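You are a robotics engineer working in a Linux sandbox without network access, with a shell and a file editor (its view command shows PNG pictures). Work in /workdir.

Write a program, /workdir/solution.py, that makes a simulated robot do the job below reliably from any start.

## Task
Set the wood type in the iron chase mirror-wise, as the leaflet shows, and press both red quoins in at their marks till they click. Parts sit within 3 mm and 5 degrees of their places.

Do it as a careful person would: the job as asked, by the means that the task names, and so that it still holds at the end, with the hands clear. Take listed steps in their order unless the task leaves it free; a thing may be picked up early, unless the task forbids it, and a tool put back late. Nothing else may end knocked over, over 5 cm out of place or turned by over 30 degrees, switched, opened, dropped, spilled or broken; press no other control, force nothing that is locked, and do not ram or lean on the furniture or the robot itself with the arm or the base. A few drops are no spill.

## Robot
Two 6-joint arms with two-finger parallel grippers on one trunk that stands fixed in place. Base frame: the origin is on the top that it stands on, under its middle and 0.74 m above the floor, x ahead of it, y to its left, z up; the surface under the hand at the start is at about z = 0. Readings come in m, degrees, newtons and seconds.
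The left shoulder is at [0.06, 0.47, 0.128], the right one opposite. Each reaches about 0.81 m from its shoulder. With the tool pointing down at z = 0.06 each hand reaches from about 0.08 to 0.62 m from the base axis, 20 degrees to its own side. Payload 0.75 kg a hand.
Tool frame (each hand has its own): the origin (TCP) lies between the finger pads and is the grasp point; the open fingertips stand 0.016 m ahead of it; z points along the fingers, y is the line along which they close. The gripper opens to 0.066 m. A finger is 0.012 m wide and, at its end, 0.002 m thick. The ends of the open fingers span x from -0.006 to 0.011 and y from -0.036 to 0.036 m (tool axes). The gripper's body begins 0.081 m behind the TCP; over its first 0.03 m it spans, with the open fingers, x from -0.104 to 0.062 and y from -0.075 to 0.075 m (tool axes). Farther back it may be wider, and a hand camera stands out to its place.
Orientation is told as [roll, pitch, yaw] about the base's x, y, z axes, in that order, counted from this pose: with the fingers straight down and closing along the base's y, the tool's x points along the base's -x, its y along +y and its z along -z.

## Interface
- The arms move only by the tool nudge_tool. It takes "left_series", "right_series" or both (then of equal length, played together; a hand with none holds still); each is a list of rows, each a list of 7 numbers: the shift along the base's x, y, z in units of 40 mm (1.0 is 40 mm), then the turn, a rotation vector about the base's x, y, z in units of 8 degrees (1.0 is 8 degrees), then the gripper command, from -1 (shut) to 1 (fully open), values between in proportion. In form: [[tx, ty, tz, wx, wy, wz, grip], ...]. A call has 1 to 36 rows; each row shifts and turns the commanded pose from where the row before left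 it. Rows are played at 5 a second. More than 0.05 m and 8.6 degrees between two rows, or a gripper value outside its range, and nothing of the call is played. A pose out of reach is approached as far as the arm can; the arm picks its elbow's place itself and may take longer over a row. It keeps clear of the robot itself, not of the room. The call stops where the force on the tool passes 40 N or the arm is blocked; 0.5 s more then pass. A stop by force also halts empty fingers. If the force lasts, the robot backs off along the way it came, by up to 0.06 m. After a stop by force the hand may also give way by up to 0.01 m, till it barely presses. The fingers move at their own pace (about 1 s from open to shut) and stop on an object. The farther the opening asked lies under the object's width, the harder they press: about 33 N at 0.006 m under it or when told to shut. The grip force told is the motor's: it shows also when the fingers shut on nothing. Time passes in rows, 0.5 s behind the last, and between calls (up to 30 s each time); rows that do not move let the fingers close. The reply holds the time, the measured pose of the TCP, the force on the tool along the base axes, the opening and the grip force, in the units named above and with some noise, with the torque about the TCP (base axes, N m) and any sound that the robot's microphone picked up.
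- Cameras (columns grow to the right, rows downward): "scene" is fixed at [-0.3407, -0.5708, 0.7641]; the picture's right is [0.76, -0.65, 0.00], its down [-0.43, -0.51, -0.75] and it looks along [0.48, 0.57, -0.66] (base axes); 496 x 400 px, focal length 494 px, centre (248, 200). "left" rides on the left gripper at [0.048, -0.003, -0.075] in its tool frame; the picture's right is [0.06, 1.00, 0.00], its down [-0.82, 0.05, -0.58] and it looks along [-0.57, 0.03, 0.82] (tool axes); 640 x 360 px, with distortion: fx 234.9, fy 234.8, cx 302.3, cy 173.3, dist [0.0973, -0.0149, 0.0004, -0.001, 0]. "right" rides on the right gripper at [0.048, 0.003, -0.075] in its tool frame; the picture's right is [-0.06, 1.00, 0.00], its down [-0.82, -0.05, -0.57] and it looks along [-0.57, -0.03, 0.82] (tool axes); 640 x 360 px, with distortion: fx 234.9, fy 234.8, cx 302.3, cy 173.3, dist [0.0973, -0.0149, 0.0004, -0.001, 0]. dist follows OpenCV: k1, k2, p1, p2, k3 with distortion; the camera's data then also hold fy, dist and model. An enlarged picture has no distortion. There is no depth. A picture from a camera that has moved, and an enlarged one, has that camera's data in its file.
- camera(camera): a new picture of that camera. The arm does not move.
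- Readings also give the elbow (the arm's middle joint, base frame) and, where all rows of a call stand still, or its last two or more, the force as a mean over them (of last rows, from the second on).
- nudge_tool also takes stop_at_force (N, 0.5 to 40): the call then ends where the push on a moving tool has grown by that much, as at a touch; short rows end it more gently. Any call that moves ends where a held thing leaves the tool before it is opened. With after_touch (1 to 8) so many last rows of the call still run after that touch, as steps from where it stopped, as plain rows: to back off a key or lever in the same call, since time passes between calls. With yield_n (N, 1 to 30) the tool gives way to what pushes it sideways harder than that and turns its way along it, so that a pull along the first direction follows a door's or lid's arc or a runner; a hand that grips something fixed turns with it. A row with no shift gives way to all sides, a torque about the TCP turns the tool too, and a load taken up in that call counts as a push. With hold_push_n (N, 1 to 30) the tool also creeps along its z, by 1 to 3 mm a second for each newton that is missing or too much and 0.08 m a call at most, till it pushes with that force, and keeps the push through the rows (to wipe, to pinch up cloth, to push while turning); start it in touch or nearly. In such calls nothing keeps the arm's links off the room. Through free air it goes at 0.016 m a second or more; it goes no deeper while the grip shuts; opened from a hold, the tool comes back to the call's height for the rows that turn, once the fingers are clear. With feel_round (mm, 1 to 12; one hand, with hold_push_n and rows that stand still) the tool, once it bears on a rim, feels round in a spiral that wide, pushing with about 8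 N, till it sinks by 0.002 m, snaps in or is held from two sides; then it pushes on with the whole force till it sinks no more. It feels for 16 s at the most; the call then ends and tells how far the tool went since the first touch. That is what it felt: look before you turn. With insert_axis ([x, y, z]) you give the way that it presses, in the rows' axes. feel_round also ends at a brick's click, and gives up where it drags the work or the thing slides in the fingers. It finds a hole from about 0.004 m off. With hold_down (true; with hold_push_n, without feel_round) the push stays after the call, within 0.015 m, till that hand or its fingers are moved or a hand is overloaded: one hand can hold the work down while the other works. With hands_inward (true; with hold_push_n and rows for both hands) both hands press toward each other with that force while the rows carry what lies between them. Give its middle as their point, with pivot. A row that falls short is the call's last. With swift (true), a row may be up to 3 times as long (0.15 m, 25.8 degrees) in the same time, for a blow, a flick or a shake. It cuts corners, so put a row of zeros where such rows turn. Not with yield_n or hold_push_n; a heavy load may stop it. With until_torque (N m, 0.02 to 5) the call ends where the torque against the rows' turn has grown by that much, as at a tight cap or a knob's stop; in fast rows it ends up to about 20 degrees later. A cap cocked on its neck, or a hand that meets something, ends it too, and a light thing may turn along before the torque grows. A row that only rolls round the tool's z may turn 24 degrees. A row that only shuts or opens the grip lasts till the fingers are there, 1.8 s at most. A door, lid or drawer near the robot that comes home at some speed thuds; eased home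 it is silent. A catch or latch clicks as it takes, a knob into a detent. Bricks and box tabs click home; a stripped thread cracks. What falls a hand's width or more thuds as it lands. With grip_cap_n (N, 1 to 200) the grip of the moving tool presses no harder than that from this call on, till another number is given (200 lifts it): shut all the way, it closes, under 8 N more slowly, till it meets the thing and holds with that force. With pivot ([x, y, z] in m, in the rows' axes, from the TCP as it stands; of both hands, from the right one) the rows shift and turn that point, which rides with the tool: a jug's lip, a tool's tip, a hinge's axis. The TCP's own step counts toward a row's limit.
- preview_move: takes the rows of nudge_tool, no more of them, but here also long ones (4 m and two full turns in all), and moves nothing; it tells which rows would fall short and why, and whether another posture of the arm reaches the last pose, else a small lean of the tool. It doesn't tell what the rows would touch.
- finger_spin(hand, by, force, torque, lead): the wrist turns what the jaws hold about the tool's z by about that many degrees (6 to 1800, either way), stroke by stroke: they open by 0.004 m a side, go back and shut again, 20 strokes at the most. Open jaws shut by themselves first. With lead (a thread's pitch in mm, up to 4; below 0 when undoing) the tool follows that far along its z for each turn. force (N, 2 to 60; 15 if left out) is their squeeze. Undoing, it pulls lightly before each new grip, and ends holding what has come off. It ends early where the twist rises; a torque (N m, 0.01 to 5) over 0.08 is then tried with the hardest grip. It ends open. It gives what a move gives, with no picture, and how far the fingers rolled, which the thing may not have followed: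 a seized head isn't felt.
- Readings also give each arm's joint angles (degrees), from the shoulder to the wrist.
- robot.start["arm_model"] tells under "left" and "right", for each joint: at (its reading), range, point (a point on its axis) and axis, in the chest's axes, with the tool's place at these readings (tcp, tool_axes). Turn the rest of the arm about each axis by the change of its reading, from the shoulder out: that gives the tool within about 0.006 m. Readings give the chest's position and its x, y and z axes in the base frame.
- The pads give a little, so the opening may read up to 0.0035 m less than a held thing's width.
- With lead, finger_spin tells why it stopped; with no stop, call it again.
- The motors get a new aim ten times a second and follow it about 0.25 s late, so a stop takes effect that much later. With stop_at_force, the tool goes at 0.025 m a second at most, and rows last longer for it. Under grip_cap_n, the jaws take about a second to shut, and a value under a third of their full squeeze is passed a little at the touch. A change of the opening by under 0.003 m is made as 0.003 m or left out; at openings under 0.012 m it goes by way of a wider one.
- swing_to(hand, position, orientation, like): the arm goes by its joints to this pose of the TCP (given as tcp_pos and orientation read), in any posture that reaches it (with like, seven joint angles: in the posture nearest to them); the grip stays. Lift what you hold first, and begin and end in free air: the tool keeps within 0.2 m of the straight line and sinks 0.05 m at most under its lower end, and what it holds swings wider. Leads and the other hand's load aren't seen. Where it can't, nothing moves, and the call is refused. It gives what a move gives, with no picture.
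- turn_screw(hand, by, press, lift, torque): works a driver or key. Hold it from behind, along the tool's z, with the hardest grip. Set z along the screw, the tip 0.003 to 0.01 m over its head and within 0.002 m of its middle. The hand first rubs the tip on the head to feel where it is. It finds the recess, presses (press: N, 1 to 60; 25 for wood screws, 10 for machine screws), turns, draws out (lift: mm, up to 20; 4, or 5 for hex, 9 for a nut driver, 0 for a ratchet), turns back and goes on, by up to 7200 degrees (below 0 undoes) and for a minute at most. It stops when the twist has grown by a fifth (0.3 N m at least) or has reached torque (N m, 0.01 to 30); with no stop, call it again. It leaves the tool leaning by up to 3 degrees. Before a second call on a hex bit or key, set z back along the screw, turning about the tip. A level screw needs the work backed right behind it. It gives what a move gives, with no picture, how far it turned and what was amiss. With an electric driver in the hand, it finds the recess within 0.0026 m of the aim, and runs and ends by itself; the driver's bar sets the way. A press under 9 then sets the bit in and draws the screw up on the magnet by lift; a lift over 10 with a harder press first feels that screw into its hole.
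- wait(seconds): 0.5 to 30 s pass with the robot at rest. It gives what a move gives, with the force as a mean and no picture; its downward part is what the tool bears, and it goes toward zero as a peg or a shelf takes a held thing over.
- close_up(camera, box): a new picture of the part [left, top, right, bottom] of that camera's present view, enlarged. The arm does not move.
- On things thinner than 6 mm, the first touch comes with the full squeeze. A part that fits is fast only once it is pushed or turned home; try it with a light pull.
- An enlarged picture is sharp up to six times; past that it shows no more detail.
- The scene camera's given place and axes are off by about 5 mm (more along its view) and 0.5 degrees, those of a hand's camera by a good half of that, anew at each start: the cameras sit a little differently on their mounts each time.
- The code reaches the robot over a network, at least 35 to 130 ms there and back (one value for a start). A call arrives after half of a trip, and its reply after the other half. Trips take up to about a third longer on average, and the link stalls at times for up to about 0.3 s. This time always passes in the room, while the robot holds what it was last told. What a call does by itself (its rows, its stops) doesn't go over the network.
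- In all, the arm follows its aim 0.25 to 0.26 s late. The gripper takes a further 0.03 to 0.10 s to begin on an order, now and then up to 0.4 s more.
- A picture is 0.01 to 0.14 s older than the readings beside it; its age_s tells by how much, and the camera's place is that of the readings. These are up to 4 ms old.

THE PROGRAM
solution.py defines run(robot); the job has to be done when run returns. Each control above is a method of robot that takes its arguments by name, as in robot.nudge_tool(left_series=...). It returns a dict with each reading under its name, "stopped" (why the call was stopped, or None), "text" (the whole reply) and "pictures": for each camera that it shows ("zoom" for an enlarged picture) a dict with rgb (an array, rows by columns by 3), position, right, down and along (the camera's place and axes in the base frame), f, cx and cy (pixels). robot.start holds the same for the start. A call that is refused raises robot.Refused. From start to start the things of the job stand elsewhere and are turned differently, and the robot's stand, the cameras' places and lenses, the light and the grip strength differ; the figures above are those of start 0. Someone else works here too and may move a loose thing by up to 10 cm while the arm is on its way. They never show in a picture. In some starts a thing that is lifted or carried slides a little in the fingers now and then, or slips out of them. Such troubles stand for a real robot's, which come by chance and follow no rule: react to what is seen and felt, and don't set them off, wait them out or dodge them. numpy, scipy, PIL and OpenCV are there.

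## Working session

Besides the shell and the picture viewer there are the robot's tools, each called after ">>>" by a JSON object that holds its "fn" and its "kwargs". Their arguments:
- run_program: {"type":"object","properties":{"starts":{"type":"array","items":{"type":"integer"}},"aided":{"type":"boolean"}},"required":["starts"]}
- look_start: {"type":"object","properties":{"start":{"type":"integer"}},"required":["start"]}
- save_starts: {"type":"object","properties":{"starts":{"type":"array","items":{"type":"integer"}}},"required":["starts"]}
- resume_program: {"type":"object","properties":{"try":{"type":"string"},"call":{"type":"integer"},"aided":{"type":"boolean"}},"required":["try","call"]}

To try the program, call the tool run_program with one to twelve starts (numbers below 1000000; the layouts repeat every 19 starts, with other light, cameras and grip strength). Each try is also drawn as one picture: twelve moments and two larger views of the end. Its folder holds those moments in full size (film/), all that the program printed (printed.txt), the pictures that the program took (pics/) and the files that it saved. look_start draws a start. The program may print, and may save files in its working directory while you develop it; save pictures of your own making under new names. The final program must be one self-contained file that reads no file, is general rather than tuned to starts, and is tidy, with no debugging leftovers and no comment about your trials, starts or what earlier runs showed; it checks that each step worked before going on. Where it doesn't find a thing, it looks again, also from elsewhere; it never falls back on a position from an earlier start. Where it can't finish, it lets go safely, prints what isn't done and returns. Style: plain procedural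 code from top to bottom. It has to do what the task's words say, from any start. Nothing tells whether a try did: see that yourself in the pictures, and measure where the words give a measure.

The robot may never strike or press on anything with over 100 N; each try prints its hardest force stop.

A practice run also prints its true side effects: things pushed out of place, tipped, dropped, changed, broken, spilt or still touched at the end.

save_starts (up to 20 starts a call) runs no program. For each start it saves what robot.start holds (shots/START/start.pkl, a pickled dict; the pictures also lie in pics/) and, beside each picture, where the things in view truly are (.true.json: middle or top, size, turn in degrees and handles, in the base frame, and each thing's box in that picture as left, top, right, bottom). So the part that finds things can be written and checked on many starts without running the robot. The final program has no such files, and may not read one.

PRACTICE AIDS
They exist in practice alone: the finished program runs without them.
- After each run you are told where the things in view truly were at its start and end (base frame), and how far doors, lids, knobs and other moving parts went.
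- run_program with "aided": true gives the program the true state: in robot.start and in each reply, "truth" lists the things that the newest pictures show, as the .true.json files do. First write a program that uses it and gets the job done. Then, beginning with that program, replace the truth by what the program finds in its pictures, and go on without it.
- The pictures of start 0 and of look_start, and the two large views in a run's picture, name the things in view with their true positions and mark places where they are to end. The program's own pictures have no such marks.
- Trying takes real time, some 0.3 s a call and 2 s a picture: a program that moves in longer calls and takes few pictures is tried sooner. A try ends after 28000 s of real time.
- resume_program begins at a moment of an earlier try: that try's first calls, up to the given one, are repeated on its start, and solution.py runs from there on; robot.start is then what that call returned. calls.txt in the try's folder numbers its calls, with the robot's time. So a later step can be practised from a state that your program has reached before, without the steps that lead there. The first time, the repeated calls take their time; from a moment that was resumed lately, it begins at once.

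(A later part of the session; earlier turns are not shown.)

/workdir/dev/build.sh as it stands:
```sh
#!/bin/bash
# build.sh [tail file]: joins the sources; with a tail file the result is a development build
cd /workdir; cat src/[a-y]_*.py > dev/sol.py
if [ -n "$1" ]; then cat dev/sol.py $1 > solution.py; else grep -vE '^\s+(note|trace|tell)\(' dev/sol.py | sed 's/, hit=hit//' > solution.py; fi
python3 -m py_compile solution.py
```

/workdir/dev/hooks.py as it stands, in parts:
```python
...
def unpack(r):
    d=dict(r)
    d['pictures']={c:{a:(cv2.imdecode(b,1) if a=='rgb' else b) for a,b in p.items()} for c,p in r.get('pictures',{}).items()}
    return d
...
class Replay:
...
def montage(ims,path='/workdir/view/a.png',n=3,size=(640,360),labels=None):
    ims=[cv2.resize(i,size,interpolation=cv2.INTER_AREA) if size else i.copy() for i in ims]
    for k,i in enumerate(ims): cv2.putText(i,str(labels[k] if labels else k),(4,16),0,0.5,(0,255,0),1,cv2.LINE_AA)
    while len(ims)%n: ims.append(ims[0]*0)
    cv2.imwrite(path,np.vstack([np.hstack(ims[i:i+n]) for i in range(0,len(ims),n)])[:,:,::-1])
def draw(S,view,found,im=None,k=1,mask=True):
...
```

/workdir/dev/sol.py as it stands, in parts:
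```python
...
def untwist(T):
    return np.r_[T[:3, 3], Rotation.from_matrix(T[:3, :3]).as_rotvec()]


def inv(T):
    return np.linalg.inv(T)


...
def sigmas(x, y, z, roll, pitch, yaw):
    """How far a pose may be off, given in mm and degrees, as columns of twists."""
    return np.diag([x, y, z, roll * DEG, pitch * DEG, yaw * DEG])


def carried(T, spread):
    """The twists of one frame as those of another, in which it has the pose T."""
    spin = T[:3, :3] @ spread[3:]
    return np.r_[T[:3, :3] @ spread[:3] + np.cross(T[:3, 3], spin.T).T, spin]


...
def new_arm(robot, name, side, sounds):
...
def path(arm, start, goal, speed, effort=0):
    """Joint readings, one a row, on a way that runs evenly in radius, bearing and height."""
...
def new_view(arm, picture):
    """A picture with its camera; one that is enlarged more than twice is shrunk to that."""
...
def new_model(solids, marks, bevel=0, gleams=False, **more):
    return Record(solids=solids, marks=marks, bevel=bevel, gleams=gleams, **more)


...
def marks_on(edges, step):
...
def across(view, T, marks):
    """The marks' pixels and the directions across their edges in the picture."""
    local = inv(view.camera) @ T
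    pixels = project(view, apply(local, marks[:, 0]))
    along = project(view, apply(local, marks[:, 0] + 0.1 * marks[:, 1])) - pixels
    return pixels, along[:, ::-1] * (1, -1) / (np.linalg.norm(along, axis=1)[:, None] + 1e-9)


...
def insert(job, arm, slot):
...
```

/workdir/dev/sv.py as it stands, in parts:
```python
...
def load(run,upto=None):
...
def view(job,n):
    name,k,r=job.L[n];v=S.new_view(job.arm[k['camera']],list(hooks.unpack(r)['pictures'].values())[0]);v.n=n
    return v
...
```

```bash
cd /workdir && ls dev; cat dev/hooks.py dev/dbg.py dev/t4.py dev/pic.py dev/lg.sh dev/mf.py; cat runs/029_start1043/calls.txt | sed -n 60,115p | cut -c1-170
```

```text
__pycache__
an1.py
an2.py
an3.py
an4.py
b5.pkl
b6.pkl
band.py
band2.py
build.sh
bundle.py
bundle2.py
c1.py
c2.py
c3.py
c4.py
c5.py
c6.py
cases.py
chasefit.py
cov.py
cov2.py
cov3.py
cs.py
d14.py
dbg.py
dn.py
e1.py
f1.pkl
f1.py
f2.pkl
f2.py
f3.py
f4.py
f5.py
f6.py
f7.py
finger.py
finger2.py
fits5.pkl
g1.pkl
g1.py
g2.pkl
g2.py
g3.pkl
g3.py
g4.py
grid.py
hooks.py
j13.pkl
kinfit.py
l1.py
lf.py
lg.sh
lib0.py
m1.py
masks.pkl
mf.py
mont.py
ok.py
old13.py
p1.py
p2.py
p3.py
pic.py
rd.py
sol.py
st1.py
st2.py
st3.py
st4.py
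stiff.py
sub.py
sv.py
t1.py
t2.py
t3.py
t4.py
t5.py
t6.py
t7.py
t8.py
t9.py
vis.py
import pickle, numpy as np, cv2, time
np.set_printoptions(precision=2,suppress=True,linewidth=200)
def pack(r):
    d=dict(r)
    d['pictures']={c:{a:(cv2.imencode('.png',b)[1] if a=='rgb' else b) for a,b in p.items()} for c,p in r.get('pictures',{}).items()}
    return d
def unpack(r):
    d=dict(r)
    d['pictures']={c:{a:(cv2.imdecode(b,1) if a=='rgb' else b) for a,b in p.items()} for c,p in r.get('pictures',{}).items()}
    return d
LIMIT=[1400,9000]
class Recorder:
    def __init__(s,robot):
        s.robot=robot;s.start=robot.start;s.Refused=robot.Refused;s.f=open('log.pkl','wb');s.n=0;s.last=robot.start;s.t0=time.time()
        pickle.dump(('start',{},pack(robot.start)),s.f)
    def __getattr__(s,name):
        if name.startswith('__'): raise AttributeError(name)
        def call(**k):
            if s.n>LIMIT[0] or time.time()-s.t0>LIMIT[1]: raise End('limit')
            r=getattr(s.robot,name)(**k);s.n+=1;s.last=r;pickle.dump((name,k,pack(r)),s.f);s.f.flush();return r
        return call
def read(run): return read_path(f'/workdir/runs/{run}/log.pkl')
def read_path(p):
    out=[]
    with open(p,'rb') as f:
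        while True:
            try: out.append(pickle.load(f))
            except Exception: return out
class End(BaseException): pass
class Replay:
    class Refused(Exception): pass
    def __init__(s,run,strict=False):
        s.L=read(run);s.n=0;s.start=s.last=unpack(s.L[0][2]);s.strict=strict
    def __getattr__(s,name):
        if name.startswith('__'): raise AttributeError(name)
        def call(**k):
            s.n+=1
            if s.n>=len(s.L): raise End('log over')
            if s.L[s.n][0]!=name: raise End(f'diverged at {s.n}: {name} / {s.L[s.n][0]}')
            s.last=unpack(s.L[s.n][2]);return s.last
        return call
def montage(ims,path='/workdir/view/a.png',n=3,size=(640,360),labels=None):
    ims=[cv2.resize(i,size,interpolation=cv2.INTER_AREA) if size else i.copy() for i in ims]
    for k,i in enumerate(ims): cv2.putText(i,str(labels[k] if labels else k),(4,16),0,0.5,(0,255,0),1,cv2.LINE_AA)
    while len(ims)%n: ims.append(ims[0]*0)
    cv2.imwrite(path,np.vstack([np.hstack(ims[i:i+n]) for i in range(0,len(ims),n)])[:,:,::-1])
def draw(S,view,found,im=None,k=1,mask=True):
    if im is None:
        im=((view.rgb/255.)**0.7*255).astype(np.uint8)
        if mask:
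            cs,_=cv2.findContours(view.covered.astype(np.uint8),cv2.RETR_LIST,cv2.CHAIN_APPROX_NONE);cv2.drawContours(im,cs,-1,(0,120,255),1)
        im=cv2.resize(im,None,fx=k,fy=k,interpolation=cv2.INTER_CUBIC)
    if found is None or not len(found.marks): return im
    uv=S.project(view,S.apply(S.inv(view.camera)@found.pose,found.marks[:,0]))
    for i,p in enumerate(uv):
        c=(0,255,255) if not hasattr(found,'hit') else (0,255,0) if found.hit[i]>0.4 else (255,0,0)
        cv2.circle(im,tuple(np.round(((p+.5)*k-.5)*8).astype(int).tolist()),7,c,-1,cv2.LINE_AA,3)
    return im
"""Development logging: wraps run() and gives note/trace/tell."""
import hooks,numpy as np,cv2,types,pickle,time,os,traceback,builtins
def save(G,job,path):
    class P(pickle.Pickler):
        def persistent_id(s,o):
            if isinstance(o,(hooks.Recorder,hooks.Replay)): return 'robot'
            if isinstance(o,Exception): return 'view'
            if isinstance(o,types.SimpleNamespace):
                if hasattr(o,'turns'): return o.name
                if hasattr(o,'tones') or hasattr(o,'hit'): return 'view'
    job.n=job.arms[0].robot.n
    with open(path,'wb') as f: P(f).dump((job,[(a.lens.focal,a.lens.centre,a.lens.dist) for a in job.arms]))
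def restore(G,path,robot):
    kinds={k.name:k for k in G['KINDS']}
    class U(pickle.Unpickler):
        def persistent_load(s,i): return robot if i=='robot' else None if i=='view' else kinds[i]
    job,lenses=U(open(path,'rb')).load();job.views=[]
    for a,(f,c,d) in zip(job.arms,lenses): a.lens=types.SimpleNamespace(focal=f,centre=c,dist=d,rgb=np.zeros((360,640,3),np.uint8))
    return job
def attach(G,replay=None,resume=None):
    S=types.SimpleNamespace(**G);DEG=G['DEG'];st=types.SimpleNamespace(robot=None,t0=time.time(),f=None,job=None,im=None,key=None)
    def log(*a):
        print('[%d]'%st.robot.n,*a,file=st.f or None,flush=True)
    def six(T): return ' '.join('%.1f'%v for v in G['untwist'](T)/(1,1,1,DEG,DEG,DEG))
    def note(what,part,found,view,extra=None):
        s='%s %s share %.2f n %d strain %.1f'%(what,found.kind.name if hasattr(found,'kind') else '',found.share,len(found.marks),found.strain)
        if hasattr(found,'lead'): s+=' lead %.0f'%found.lead
        if what=='grip': s+=' | moved '+six(G['inv'](view.hand)@found.pose@view.arm.load.grip)+' | grip '+six(G['inv'](found.pose)@view.hand)+' w %.1f'%view.arm.width
        elif what=='chase': s+=' | '+six(G['inv'](st.job.chase)@found.pose)
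        elif extra is not None: s+=' | '+six(extra)
        else: s+=' | '+six(found.pose)
        log('   ',s)
        if st.f:
            os.makedirs('fit',exist_ok=True)
            key=(st.robot.n,id(view));st.im=hooks.draw(S,view,found,im=st.im if st.key==key else None,k=1280/view.rgb.shape[1]*0.625,mask=False);st.key=key
            cv2.imwrite('fit/%04d_%s.jpg'%(st.robot.n,what),st.im[:,:,::-1])
            job=st.job
            others=G['in_the_way'](job,part) if what in('identify','second','place') else G['solids_of'](job.parts) if what=='chase' else []
            pickle.dump(dict(what=what,n=st.robot.n,kind=found.kind.name if hasattr(found,'kind') else '',pose=found.pose,share=found.share,camera=view.camera,hand=view.hand,mount=view.arm.mount,width=view.arm.width,others=others,arm=view.arm.name),st.cases);st.cases.flush()
    def trace(what,T,arm=None):
        r=st.robot.last;log('   ',what,six(T),*([r.get(arm.name+'_wrist_force'),[l for l in r['text'].split('\n') if 'click' in l or 'sound' in l or 'hear' in l]] if arm else []))
    def tell(part,step):
        log(part.kind.name,six(part.pose),step.arm.name,'cost %.1f'%step.cost,'grip',six(step.grip),'' if step.rest is None else 'via '+six(step.rest.pose),'t %.0f'%(time.time()-st.t0))
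    def pr(*a):
        builtins.print('[%d]'%st.robot.n,*a)
        if st.f: log('!!',*a)
    G.update(job_chase=lambda arm: st.job.chase,note=note,trace=trace,tell=tell,print=pr)
    def tinit(s,*a): Exception.__init__(s,*a);pr('Trouble:',*a)
    G['Trouble'].__init__=tinit
    gb=G['get_bearings']
    def get_bearings(job):
        st.job=job;gb(job)
        if st.f: pickle.dump(dict(chase=job.chase,leaflet=job.leaflet,arms={a.name:(a.mount,a.offset) for a in job.arms},parts=[(p.kind.name,p.pose) for p in job.parts],n=st.robot.n),open('bearings.pkl','wb'))
        log('chase',six(job.chase),[np.round(a.offset/DEG,1) for a in job.arms],len(job.sightings))
        log([(p.kind.name.replace('letter ',''),*np.round(p.pose[:2,3]).astype(int).tolist()) for p in job.parts])
    G['get_bearings']=get_bearings
    ns=G['next_step']
    def next_step(job):
        st.job=job
        if st.f:
            os.makedirs('jobs',exist_ok=True);save(G,job,'jobs/%04d.pkl'%st.robot.n)
        return ns(job)
    G['next_step']=next_step
    run0=G['run']
    def run(robot):
        if replay: st.robot=robot
        else: st.robot=hooks.Recorder(robot);st.f=open('dbg.txt','w');st.cases=open('cases.pkl','wb')
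        try:
            if resume:
                job=st.job=restore(G,resume(robot),st.robot);st.robot.n=job.n
                (G.get('after_resume') or G['set_forme'])(job)
            else: run0(st.robot)
            for stage in st.job.stages:
                log('END',' | '.join('%s %s'%(s.kind.name.replace('letter ',''),'-' if s.part is None else ' '.join('%.1f'%v for v in (G['untwist'](G['inv'](s.home)@G['place_of'](st.job,s.part))/(1,1,1,DEG,DEG,DEG))[[1,0,2,5]])) for s in stage.slots))
        except hooks.End as e: pr('cut off',e)
        except Exception:
            traceback.print_exc();log(traceback.format_exc())
    G['run']=run
    return st


import sys; sys.path.insert(0,'/workdir/dev')
import hooks, dbg
dbg.attach(globals())
import sys;sys.path.insert(0,'/workdir/dev');import hooks,numpy as np
ims=[];labs=[]
for a in sys.argv[1:]:
    if '_' in a: L=hooks.read(a);continue
    n=int(a)
    while not L[n][2].get('pictures'): n+=1
    ims.append(((list(hooks.unpack(L[n][2])['pictures'].values())[0]['rgb']/255)**.75*255).astype(np.uint8));labs.append(n)
hooks.montage(ims,n=min(3,len(ims)),size=(560,315),labels=labs)
#!/bin/bash
# lg.sh run from to
awk -v a=$2 -v b=$3 '{n=substr($1,2,length($1)-2)+0; if(n>=a&&n<=b) print}' /workdir/runs/$1/dbg.txt | sed 's/     / /; s/letter //; s/share //; s/strain/st/' | cut -c1-${4:-135}
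import sys,cv2,glob,numpy as np
run=sys.argv[1];ims=[];labs=[]
for a in sys.argv[2:]:
    for f in sorted(glob.glob(f'/workdir/runs/{run}/fit/{int(a):04d}_*')):
        ims.append(cv2.imread(f)[:,:,::-1].copy());labs.append(f.split('/')[-1][:-4])
import hooks
hooks.montage(ims,n=2 if len(ims)>1 else 1,size=(800,450) if len(ims)>1 else (1280,720),labels=labs)
60 122.1 s nudge_tool
61 122.2 s camera
62 124.2 s nudge_tool
63 124.2 s camera
64 126.0 s nudge_tool
65 126.1 s camera
66 132.7 s nudge_tool
67 132.7 s camera
68 136.1 s nudge_tool
69 136.2 s camera
70 139.4 s nudge_tool
71 139.4 s camera
72 143.7 s nudge_tool
73 143.8 s camera
74 147.2 s nudge_tool
75 147.2 s camera
76 151.8 s nudge_tool
77 151.9 s camera
78 155.7 s nudge_tool
79 161.3 s nudge_tool
80 161.3 s camera
81 164.3 s nudge_tool
82 164.3 s camera
83 168.7 s nudge_tool
84 168.7 s camera
85 173.1 s nudge_tool
86 173.1 s camera
87 180.8 s nudge_tool
88 180.8 s camera
89 184.7 s nudge_tool
90 184.8 s camera
91 188.1 s nudge_tool
92 188.1 s camera
93 191.8 s nudge_tool
94 191.9 s camera
95 197.0 s nudge_tool
96 201.6 s nudge_tool
97 201.6 s camera
98 204.8 s nudge_tool
99 204.9 s camera
100 209.3 s nudge_tool
101 209.4 s camera
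102 213.7 s nudge_tool
103 213.7 s camera
104 221.2 s nudge_tool
105 221.3 s camera
106 225.1 s nudge_tool
107 225.2 s camera
108 228.2 s nudge_tool
109 228.3 s camera
110 232.0 s nudge_tool
111 232.0 s camera
112 237.4 s nudge_tool
113 238.9 s nudge_tool
114 239.0 s camera
115 240.9 s nudge_tool
```

```bash
cd /workdir && python3 dev/pic.py 029_start1043 80 82 84 97 99 101 103 105 107 109 111
```

```text
(no output)
```

View /workdir/view/a.png

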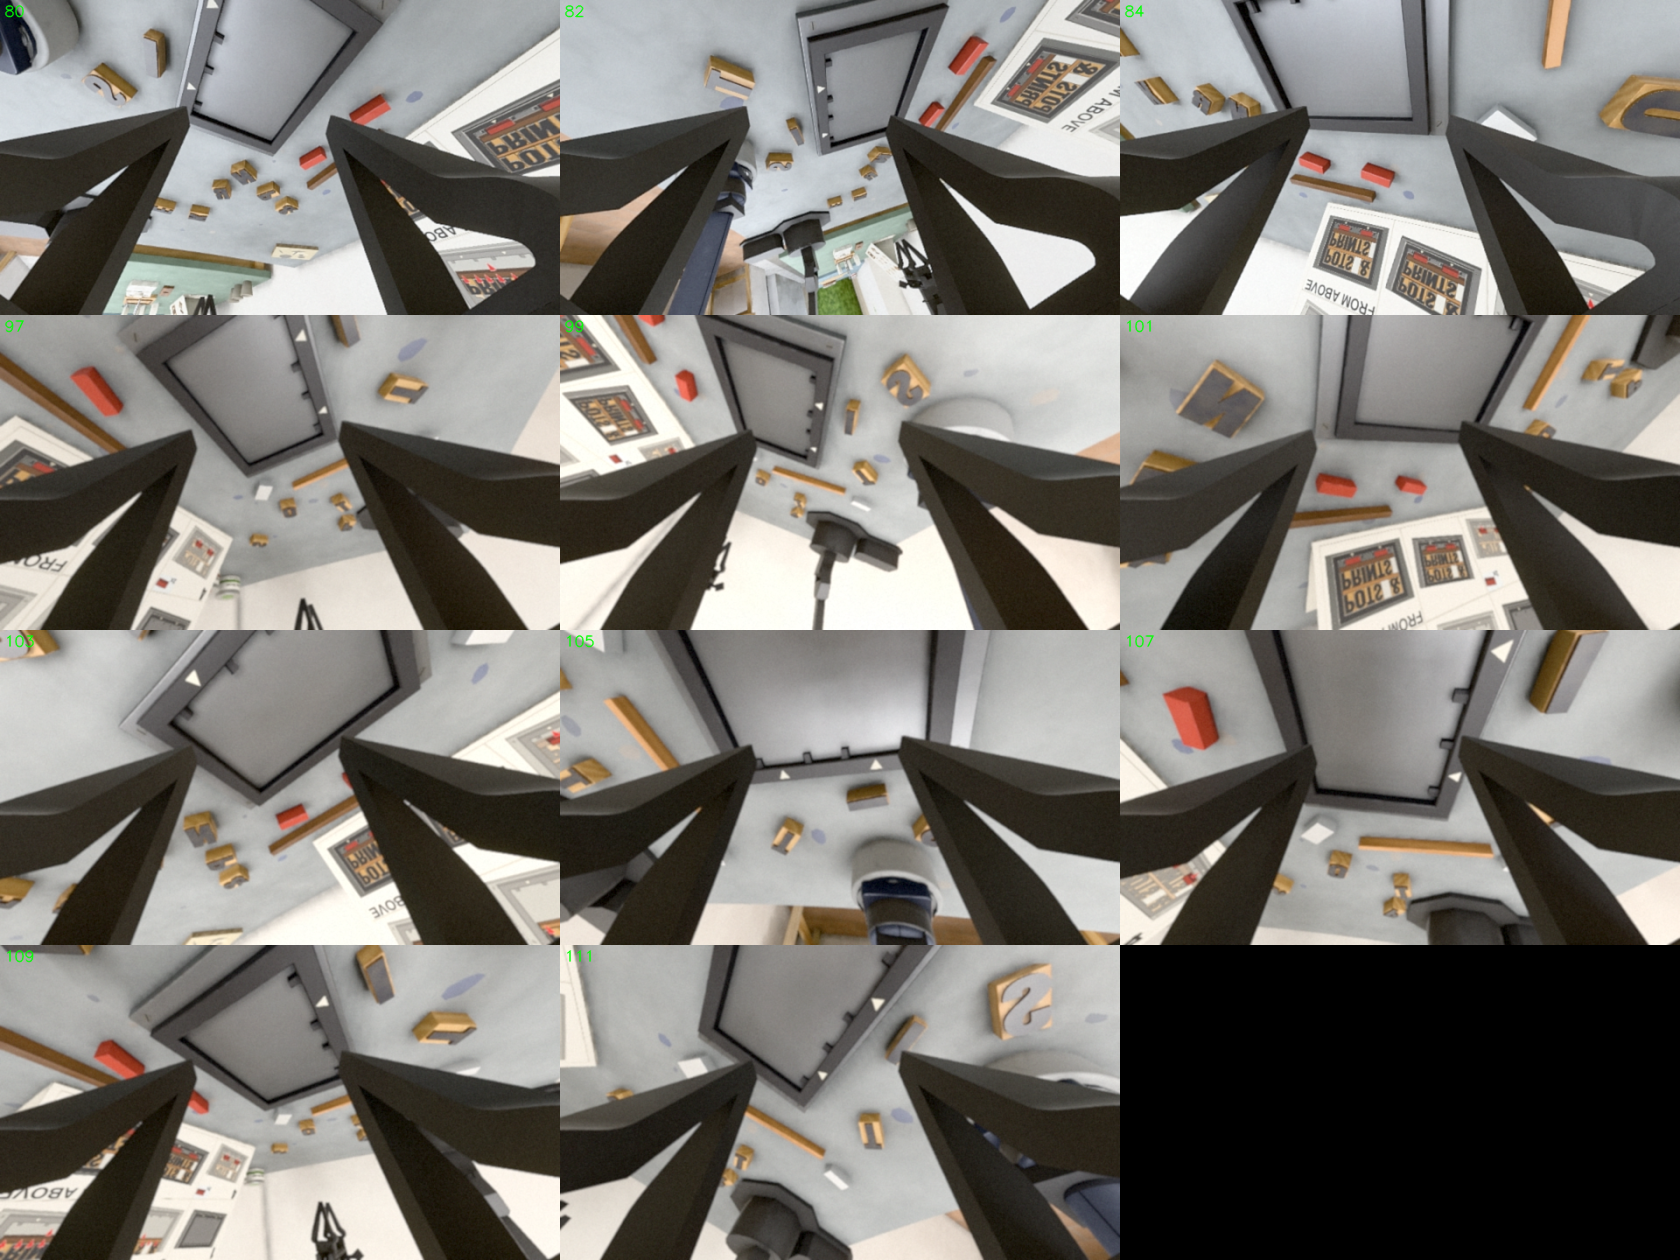

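```bash
cd /workdir && cat > dev/r1.py <<'EOF'
import sys;sys.path.insert(0,'/workdir/dev')
import hooks,numpy as np,types
import sol as S
run=sys.argv[1]
R=hooks.Replay(run)
ims=[];labs=[]
s0=S.search
def search(view,model,guess,spread,*a,**k):
    f=s0(view,model,guess,spread,*a,**k)
    print(R.n,view.arm.name,'chase' if model is S.CHASE else 'other','share %.2f n %d strain %.1f'%(f.share,len(f.marks),f.strain),S.untwist(S.inv(guess)@f.pose)/(1,1,1,S.DEG,S.DEG,S.DEG))
    if model is S.CHASE and R.n<=113: ims.append(hooks.draw(S,view,f));labs.append('%d %.2f'%(R.n,f.share))
    return f
S.search=search
try: S.run(R)
except hooks.End as e: print(e)
hooks.montage(ims[-9:],labels=labs[-9:],size=(640,360))
EOF
dev/build.sh dev/t4.py; grep -n "hit=hit" dev/sol.py | head; timeout 500 python3 dev/r1.py 029_start1043
```

```text
511:                  count=clear.sum(), strain=z @ z, marks=marks, hit=hit)
2 left other share 0.97 n 353 strain 2.7 [-0.98  2.48  3.2   0.35  0.35 -0.42]
4 right other share 0.92 n 345 strain 5.8 [ 0.77 -1.    6.61 -0.39  0.11  0.04]
78 right chase share 0.51 n 852 strain 21.4 [-0.07 11.02 -2.87 -1.85 -4.44 -3.73]
78 left chase share 0.81 n 758 strain 4.9 [ 0.01 -4.02 -2.37  1.84 -2.14  1.71]
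80 left chase share 0.86 n 544 strain 0.0 [ 1.77  1.54 -0.2   0.14 -0.1   0.06]
82 left chase share 0.67 n 869 strain 1.1 [ 1.33 -0.21 -1.04 -0.2   0.16 -0.27]
84 left chase share 0.67 n 468 strain 1.2 [ 0.34  0.69  1.41  0.36 -0.36  0.28]
86 left chase share 0.77 n 507 strain 0.8 [-0.36  0.74 -1.43  0.36  0.46  0.13]
88 left chase share 0.75 n 416 strain 0.2 [ 0.18 -0.28 -0.41 -0.22  0.2  -0.03]
90 left chase share 0.81 n 448 strain 0.3 [ 0.22  0.56 -0.43  0.16 -0.38 -0.05]
92 left chase share 0.73 n 667 strain 0.1 [ 0.43  0.2   0.47  0.02 -0.18  0.09]
94 left chase share 0.84 n 506 strain 0.1 [ 0.12 -0.43 -0.61 -0.05 -0.05 -0.05]
97 right chase share 0.64 n 666 strain 9.7 [17.43 10.88 -4.4  -1.58 -5.19  5.2 ]
99 right chase share 0.50 n 864 strain 1.5 [ 1.85 -0.31 -3.42 -0.52 -0.12 -0.23]
101 right chase share 0.59 n 525 strain 0.3 [-0.71 -0.5  -0.2  -0.29  0.16 -0.19]
103 right chase share 0.54 n 588 strain 1.7 [ 1.63 -0.11  0.09 -0.18  0.6   0.17]
105 right chase share 0.51 n 386 strain 0.6 [ 1.5   0.6   0.91  0.38  0.06 -0.17]
107 right chase share 0.48 n 472 strain 1.2 [ 2.14  0.36  1.29 -0.37  0.18 -0.01]
109 right chase share 0.57 n 631 strain 0.3 [ 0.88 -1.04 -0.94 -0.27  0.13 -0.08]
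111 right chase share 0.63 n 480 strain 1.7 [ 2.68  0.4   0.2  -0.46  0.16  0.08]
114 left other share 0.97 n 353 strain 0.0 [ 0.   -0.01  0.   -0.   -0.   -0.  ]
116 right other share 0.90 n 345 strain 0.0 [ 0.    0.04 -0.02  0.    0.03  0.03]
190 right chase share 0.56 n 1015 strain 3.1 [-13.66   6.53  -1.    -0.06  -0.06  -0.25]
190 right chase share 0.57 n 1015 strain 3.3 [-13.71   7.14  -1.27  -0.03  -0.14  -0.26]
190 right chase share 0.51 n 852 strain 1.4 [ 4.26  9.17 -2.11 -0.13 -0.09 -0.49]
190 right chase share 0.52 n 851 strain 1.3 [ 0.53  8.91 -2.02 -0.18 -0.02 -0.44]
190 right chase share 0.50 n 1013 strain 3.1 [-11.93   5.96   0.69  -0.32  -0.48  -0.22]
190 right chase share 0.51 n 1017 strain 3.1 [-12.53   6.44   0.06  -0.17  -0.32  -0.24]
264 right chase share 0.56 n 1015 strain 3.1 [-13.66   6.53  -1.    -0.06  -0.06  -0.25]
264 right chase share 0.57 n 1015 strain 3.3 [-13.71   7.14  -1.27  -0.03  -0.14  -0.26]
264 right chase share 0.51 n 1016 strain 2.9 [-12.65   5.97   0.07  -0.25  -0.26  -0.16]
264 right chase share 0.51 n 852 strain 1.4 [ 4.26  9.17 -2.11 -0.13 -0.09 -0.49]
264 right chase share 0.52 n 851 strain 1.3 [ 0.53  8.91 -2.02 -0.18 -0.02 -0.44]
264 right chase share 0.50 n 1013 strain 3.1 [-11.93   5.96   0.69  -0.32  -0.48  -0.22]
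338 right chase share 0.56 n 1015 strain 3.1 [-13.66   6.53  -1.    -0.06  -0.06  -0.25]
338 right chase share 0.57 n 1015 strain 3.3 [-13.71   7.14  -1.27  -0.03  -0.14  -0.26]
338 right chase share 0.51 n 1016 strain 2.9 [-12.65   5.97   0.07  -0.25  -0.26  -0.16]
338 right chase share 0.51 n 852 strain 1.4 [ 4.26  9.17 -2.11 -0.13 -0.09 -0.49]
338 right chase share 0.52 n 851 strain 1.3 [ 0.53  8.91 -2.02 -0.18 -0.02 -0.44]
338 right chase share 0.50 n 1013 strain 3.1 [-11.93   5.96   0.69  -0.32  -0.48  -0.22]
340 left other share 0.98 n 353 strain 0.0 [-0. -0.  0. -0. -0.  0.]
342 right other share 0.91 n 345 strain 0.0 [ 0.01 -0.01  0.   -0.   -0.01 -0.01]
416 right chase share 0.55 n 1015 strain 3.1 [-13.12   6.47  -0.44  -0.09  -0.17  -0.29]
416 right chase share 0.56 n 1015 strain 3.1 [-13.66   6.53  -1.    -0.06  -0.06  -0.25]
416 right chase share 0.57 n 1015 strain 3.3 [-13.71   7.14  -1.27  -0.03  -0.14  -0.26]
416 right chase share 0.51 n 1016 strain 2.9 [-12.65   5.97   0.07  -0.25  -0.26  -0.16]
416 right chase share 0.51 n 852 strain 1.4 [ 4.26  9.17 -2.11 -0.13 -0.09 -0.49]
416 right chase share 0.52 n 851 strain 1.3 [ 0.53  8.91 -2.02 -0.18 -0.02 -0.44]
490 right chase share 0.55 n 1015 strain 3.1 [-13.12   6.47  -0.44  -0.09  -0.17  -0.29]
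490 right chase share 0.56 n 1015 strain 3.1 [-13.66   6.53  -1.    -0.06  -0.06  -0.25]
490 right chase share 0.57 n 1015 strain 3.3 [-13.71   7.14  -1.27  -0.03  -0.14  -0.26]
490 right chase share 0.51 n 1016 strain 2.9 [-12.65   5.97   0.07  -0.25  -0.26  -0.16]
490 right chase share 0.51 n 852 strain 1.4 [ 4.26  9.17 -2.11 -0.13 -0.09 -0.49]
490 right chase share 0.50 n 1016 strain 3.0 [-12.69   6.     0.17  -0.22  -0.3   -0.19]
564 right chase share 0.55 n 1015 strain 3.1 [-13.12   6.47  -0.44  -0.09  -0.17  -0.29]
564 right chase share 0.56 n 1015 strain 3.1 [-13.66   6.53  -1.    -0.06  -0.06  -0.25]
564 right chase share 0.57 n 1015 strain 3.3 [-13.71   7.14  -1.27  -0.03  -0.14  -0.26]
564 right chase share 0.51 n 1016 strain 2.9 [-12.65   5.97   0.07  -0.25  -0.26  -0.16]
564 right chase share 0.51 n 852 strain 1.4 [ 4.26  9.17 -2.11 -0.13 -0.09 -0.49]
564 right chase share 0.50 n 1016 strain 3.0 [-12.69   6.     0.17  -0.22  -0.3   -0.19]
Not done, no part is set: the chase is not to be seen.
```

View /workdir/view/a.png

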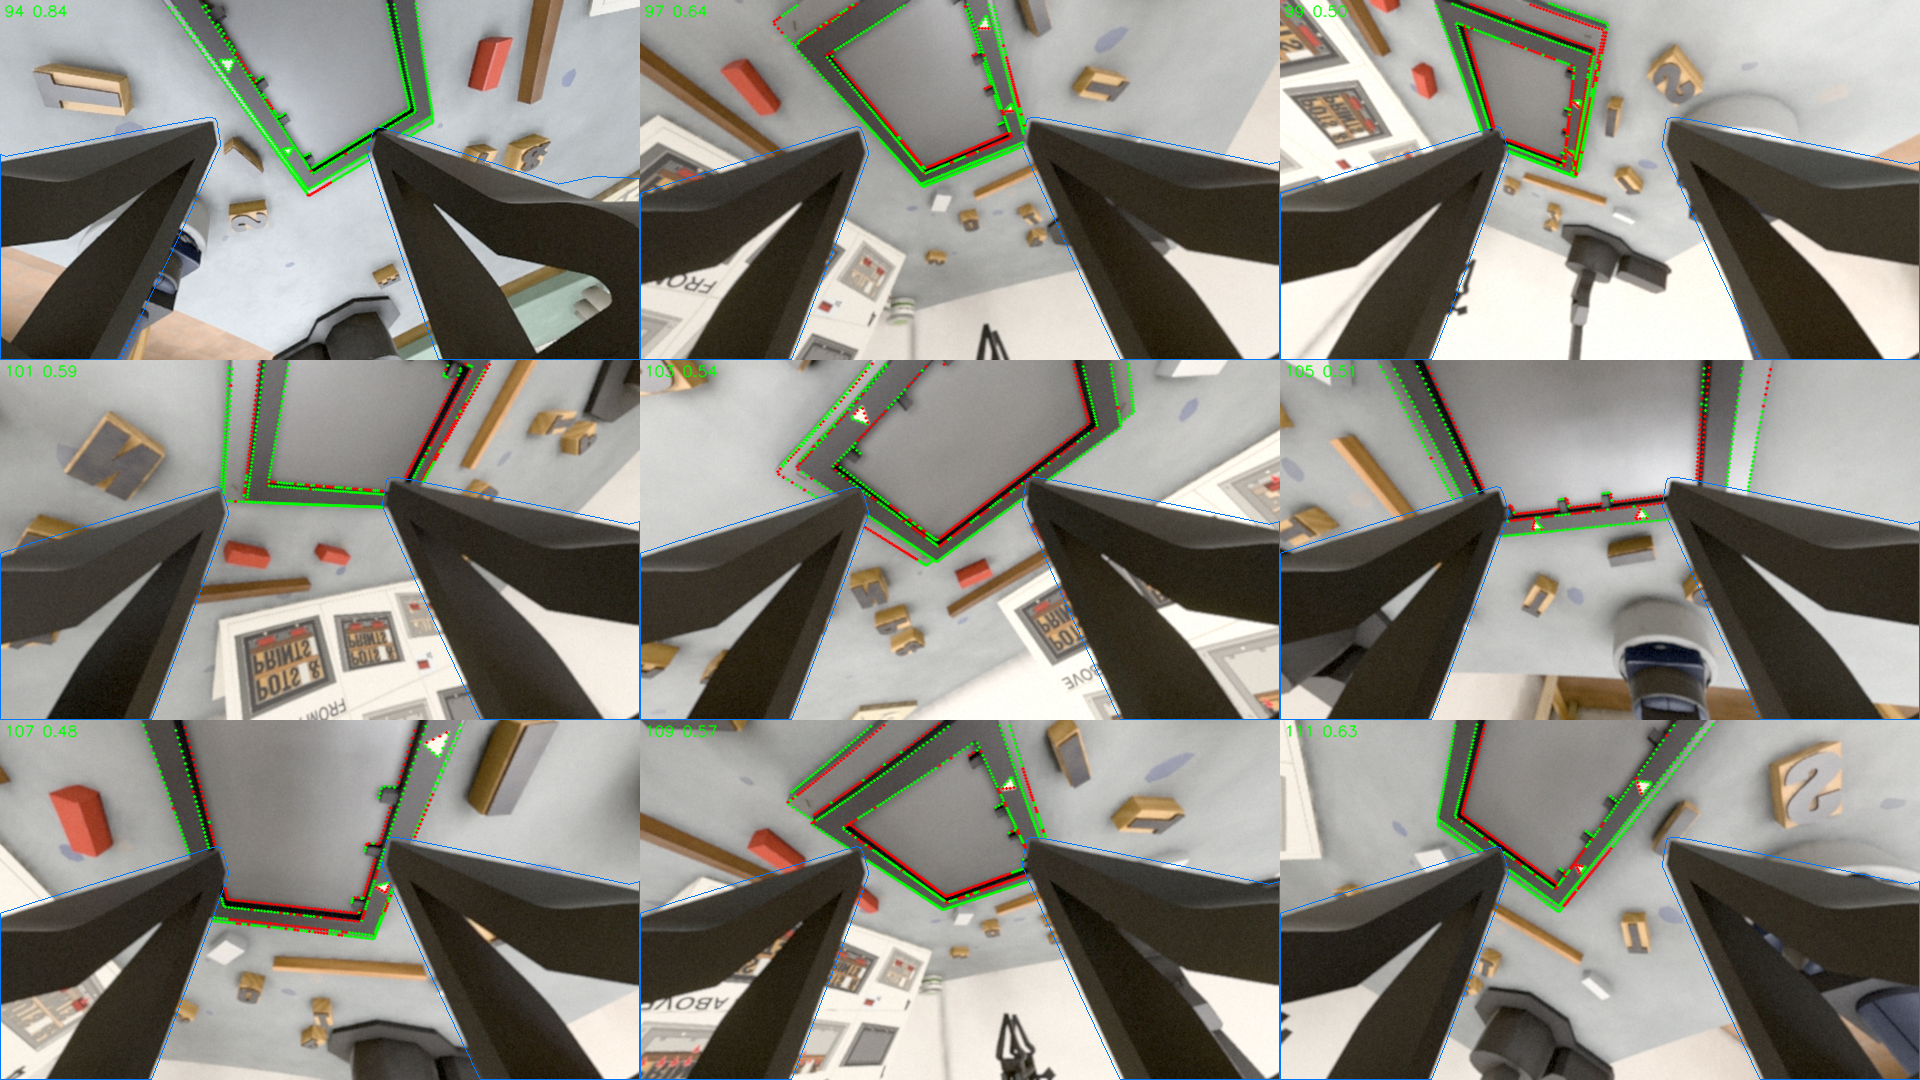

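```bash
cd /workdir && ls runs | grep -E '^02[4-9]' | tr '\n' ' '; cat > dev/r2.py <<'EOF'
import sys;sys.path.insert(0,'/workdir/dev')
import hooks,numpy as np,types,cv2,glob,pickle,os
import sol as S
from scipy.special import erf
from scipy.optimize import curve_fit
def first(run,n=6):
    out=[]
    with open(f'/workdir/runs/{run}/log.pkl','rb') as f:
        for _ in range(n): out.append(pickle.load(f))
    return out
for d in sorted(glob.glob('/workdir/runs/02[4-9]*')):
    run=os.path.basename(d)
    try: L=first(run)
    except Exception: continue
    if L[2][0]!='camera': continue
    R=types.SimpleNamespace(start=hooks.unpack(L[0][2]))
    s=run
    for name,side,k in (('left',1,2),('right',-1,4)):
        if L[k][0]!='camera' or name not in L[k][2]['pictures']: continue
        arm=S.new_arm(R,name,side,[])
        view=S.new_view(arm,hooks.unpack(L[k][2])['pictures'][name]);view.covered[:]=False
        edges = [((a + S.Y * arm.width / 2) * (1, sd, 1), (b + S.Y * arm.width / 2) * (1, sd, 1), S.Z, S.X) for sd in (1, -1) for a, b in S.FINGER_EDGES]
        f=S.search(view,S.new_model([],S.marks_on(edges,0.7)),view.hand,S.carried(arm.mount,S.sigmas(2.5,2.5,3,.6,.6,.6)))
        px,nm=S.across(view,f.pose,f.marks)
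        t=np.arange(-6,6.1,.5);g=view.rgb.astype(np.float32).mean(2)
        P=cv2.remap(g,(px[:,None]+t[:,None]*nm[:,None]).astype(np.float32),None,cv2.INTER_LINEAR)
        P=np.where((P[:,:3].mean(1)>P[:,-3:].mean(1))[:,None],P[:,::-1],P)
        ok=(P[:,-3:].mean(1)-P[:,:3].mean(1))>50
        m=np.median((P[ok]-P[ok,:3].mean(1,keepdims=True))/(P[ok,-3:].mean(1)-P[ok,:3].mean(1))[:,None],0)
        (mu,sg),_=curve_fit(lambda t,mu,sg:.5+.5*erf((t-mu)/sg/2**.5),t,m,(0,1))
        dm=S.untwist(S.inv(arm.mount)@S.inv(f.pose)@view.camera)
        s+=' | %s blur %.2f mid %.2f share %.2f d %s'%(name[0],sg,mu,f.share,np.round(dm[:3],1))
    print(s)
EOF
python3 dev/r2.py
```

```text
024_start9 025_start106 025_start16 025_start17 025_start18 025_start21 025_start34 025_start38 025_start41 025_start44 025_start46 026_start38 027_start38 028_start106 028_start34 028_start41 028_start44 029_start1003 029_start1008 029_start1012 029_start1016 029_start1021 029_start1025 029_start1030 029_start1034 029_start1039 029_start1043 025_start106 | l blur 0.60 mid 0.11 share 0.98 d [-2.2 -2.2  0.9] | r blur 0.66 mid 0.13 share 0.97 d [-0.1 -2.2 -4.5]
025_start16 | l blur 0.64 mid 0.12 share 0.97 d [-1.6 -0.4  4.2] | r blur 0.69 mid 0.18 share 0.97 d [-1.  -3.9  1.6]
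025_start17 | l blur 0.63 mid 0.12 share 0.97 d [ 1.5 -0.7  0.6] | r blur 0.46 mid 0.09 share 0.98 d [-0.8 -2.3 -1.5]
025_start18 | l blur 0.77 mid 0.20 share 0.95 d [-0.6 -1.3  0.1] | r blur 0.97 mid 0.31 share 0.93 d [ 1.4 -0.5  5.2]
025_start21 | l blur 0.95 mid 0.30 share 0.93 d [ 0.7 -1.5  2.4] | r blur 0.84 mid 0.25 share 0.96 d [-0.1  2.1  1. ]
025_start34 | l blur 0.64 mid 0.13 share 0.98 d [-2.5  0.2 -1.1] | r blur 0.98 mid 0.34 share 0.88 d [2.6 1.  0.9]
025_start38 | l blur 0.57 mid 0.09 share 0.97 d [ 0.7  1.4 -2.3] | r blur 0.63 mid 0.15 share 0.97 d [ 0.4 -0.5  2.4]
025_start41 | l blur 0.65 mid 0.13 share 0.97 d [-0.9 -0.1 -7.7] | r blur 0.98 mid 0.27 share 0.92 d [ 0.6 -0.4 13.1]
025_start44 | l blur 0.51 mid 0.11 share 0.98 d [-1.9 -0.3 -3.8] | r blur 1.10 mid 0.42 share 0.89 d [ 0.1 -3.2 -2.6]
025_start46 | l blur 0.77 mid 0.20 share 0.96 d [ 1.5 -2.  -3.3] | r blur 0.83 mid 0.27 share 0.95 d [-0.8 -2.4 -0.8]Traceback (most recent call last):
  File "/workdir/dev/r2.py", line 20, in <module>
    arm=S.new_arm(R,name,side,[])
  File "/workdir/dev/sol.py", line 170, in new_arm
    arm.told_mount = inv(arm.aim @ TIPS) @ told_camera(robot.start['pictures'][name])
                                                       ~~~~~~~~~~~~~~~~~~~~~~~^^^^^^
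KeyError: 'right'
```

```bash
cd /workdir && sed -i "s/    if L\[2\]\[0\]!='camera': continue/    if L[2][0]!='camera' or len(L[0][2]['pictures'])<3: continue/; s/02\[4-9\]/02[9]/" dev/r2.py && python3 dev/r2.py; ls shots | head -80 | tr '\n' ' '
```

```text
029_start1003 | l blur 0.88 mid 0.26 share 0.97 d [-2.1 -2.1  4.8] | r blur 0.57 mid 0.10 share 0.96 d [-1.9 -2.1 -4.8]
029_start1008 | l blur 0.62 mid 0.11 share 0.97 d [-2.2 -2.4 -0.4] | r blur 0.90 mid 0.30 share 0.94 d [ 3.9 -2.5 -2.2]
029_start1012 | l blur 0.63 mid 0.12 share 0.96 d [-0.7  1.3  9.5] | r blur 0.45 mid 0.09 share 0.98 d [ 3.  -1.4 -5.7]
029_start1016 | l blur 0.65 mid 0.15 share 0.98 d [-0.8 -2.7  1. ] | r blur 0.63 mid 0.14 share 0.96 d [-0.1  0.8  1.2]
029_start1021 | l blur 0.48 mid 0.07 share 0.98 d [-1.3 -3.1 -4. ] | r blur 0.74 mid 0.18 share 0.93 d [-3.8  1.2  5.3]
029_start1025 | l blur 0.65 mid 0.13 share 0.97 d [ 0.1 -0.9 -0.4] | r blur 0.54 mid 0.10 share 0.98 d [ 1.6 -1.5  3.5]
029_start1030 | l blur 0.63 mid 0.10 share 0.95 d [-3.  -2.   2.7] | r blur 0.53 mid 0.09 share 0.97 d [ 1.8 -2.6  0.8]
029_start1034 | l blur 0.88 mid 0.26 share 0.94 d [-1.6 -0.4  0.4] | r blur 0.99 mid 0.35 share 0.93 d [-1.2 -2.3 -0. ]
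029_start1039 | l blur 1.03 mid 0.35 share 0.94 d [-1.  -0.6 -1.1] | r blur 0.61 mid 0.13 share 0.96 d [-0.7 -2.7  1.1]
029_start1043 | l blur 0.68 mid 0.15 share 0.97 d [ 1.6 -2.   2.2] | r blur 1.09 mid 0.35 share 0.92 d [-0.3 -3.   5.9]
0 1 10 11 12 13 14 15 16 17 18 2 3 4 5 6 7 8 9 
```

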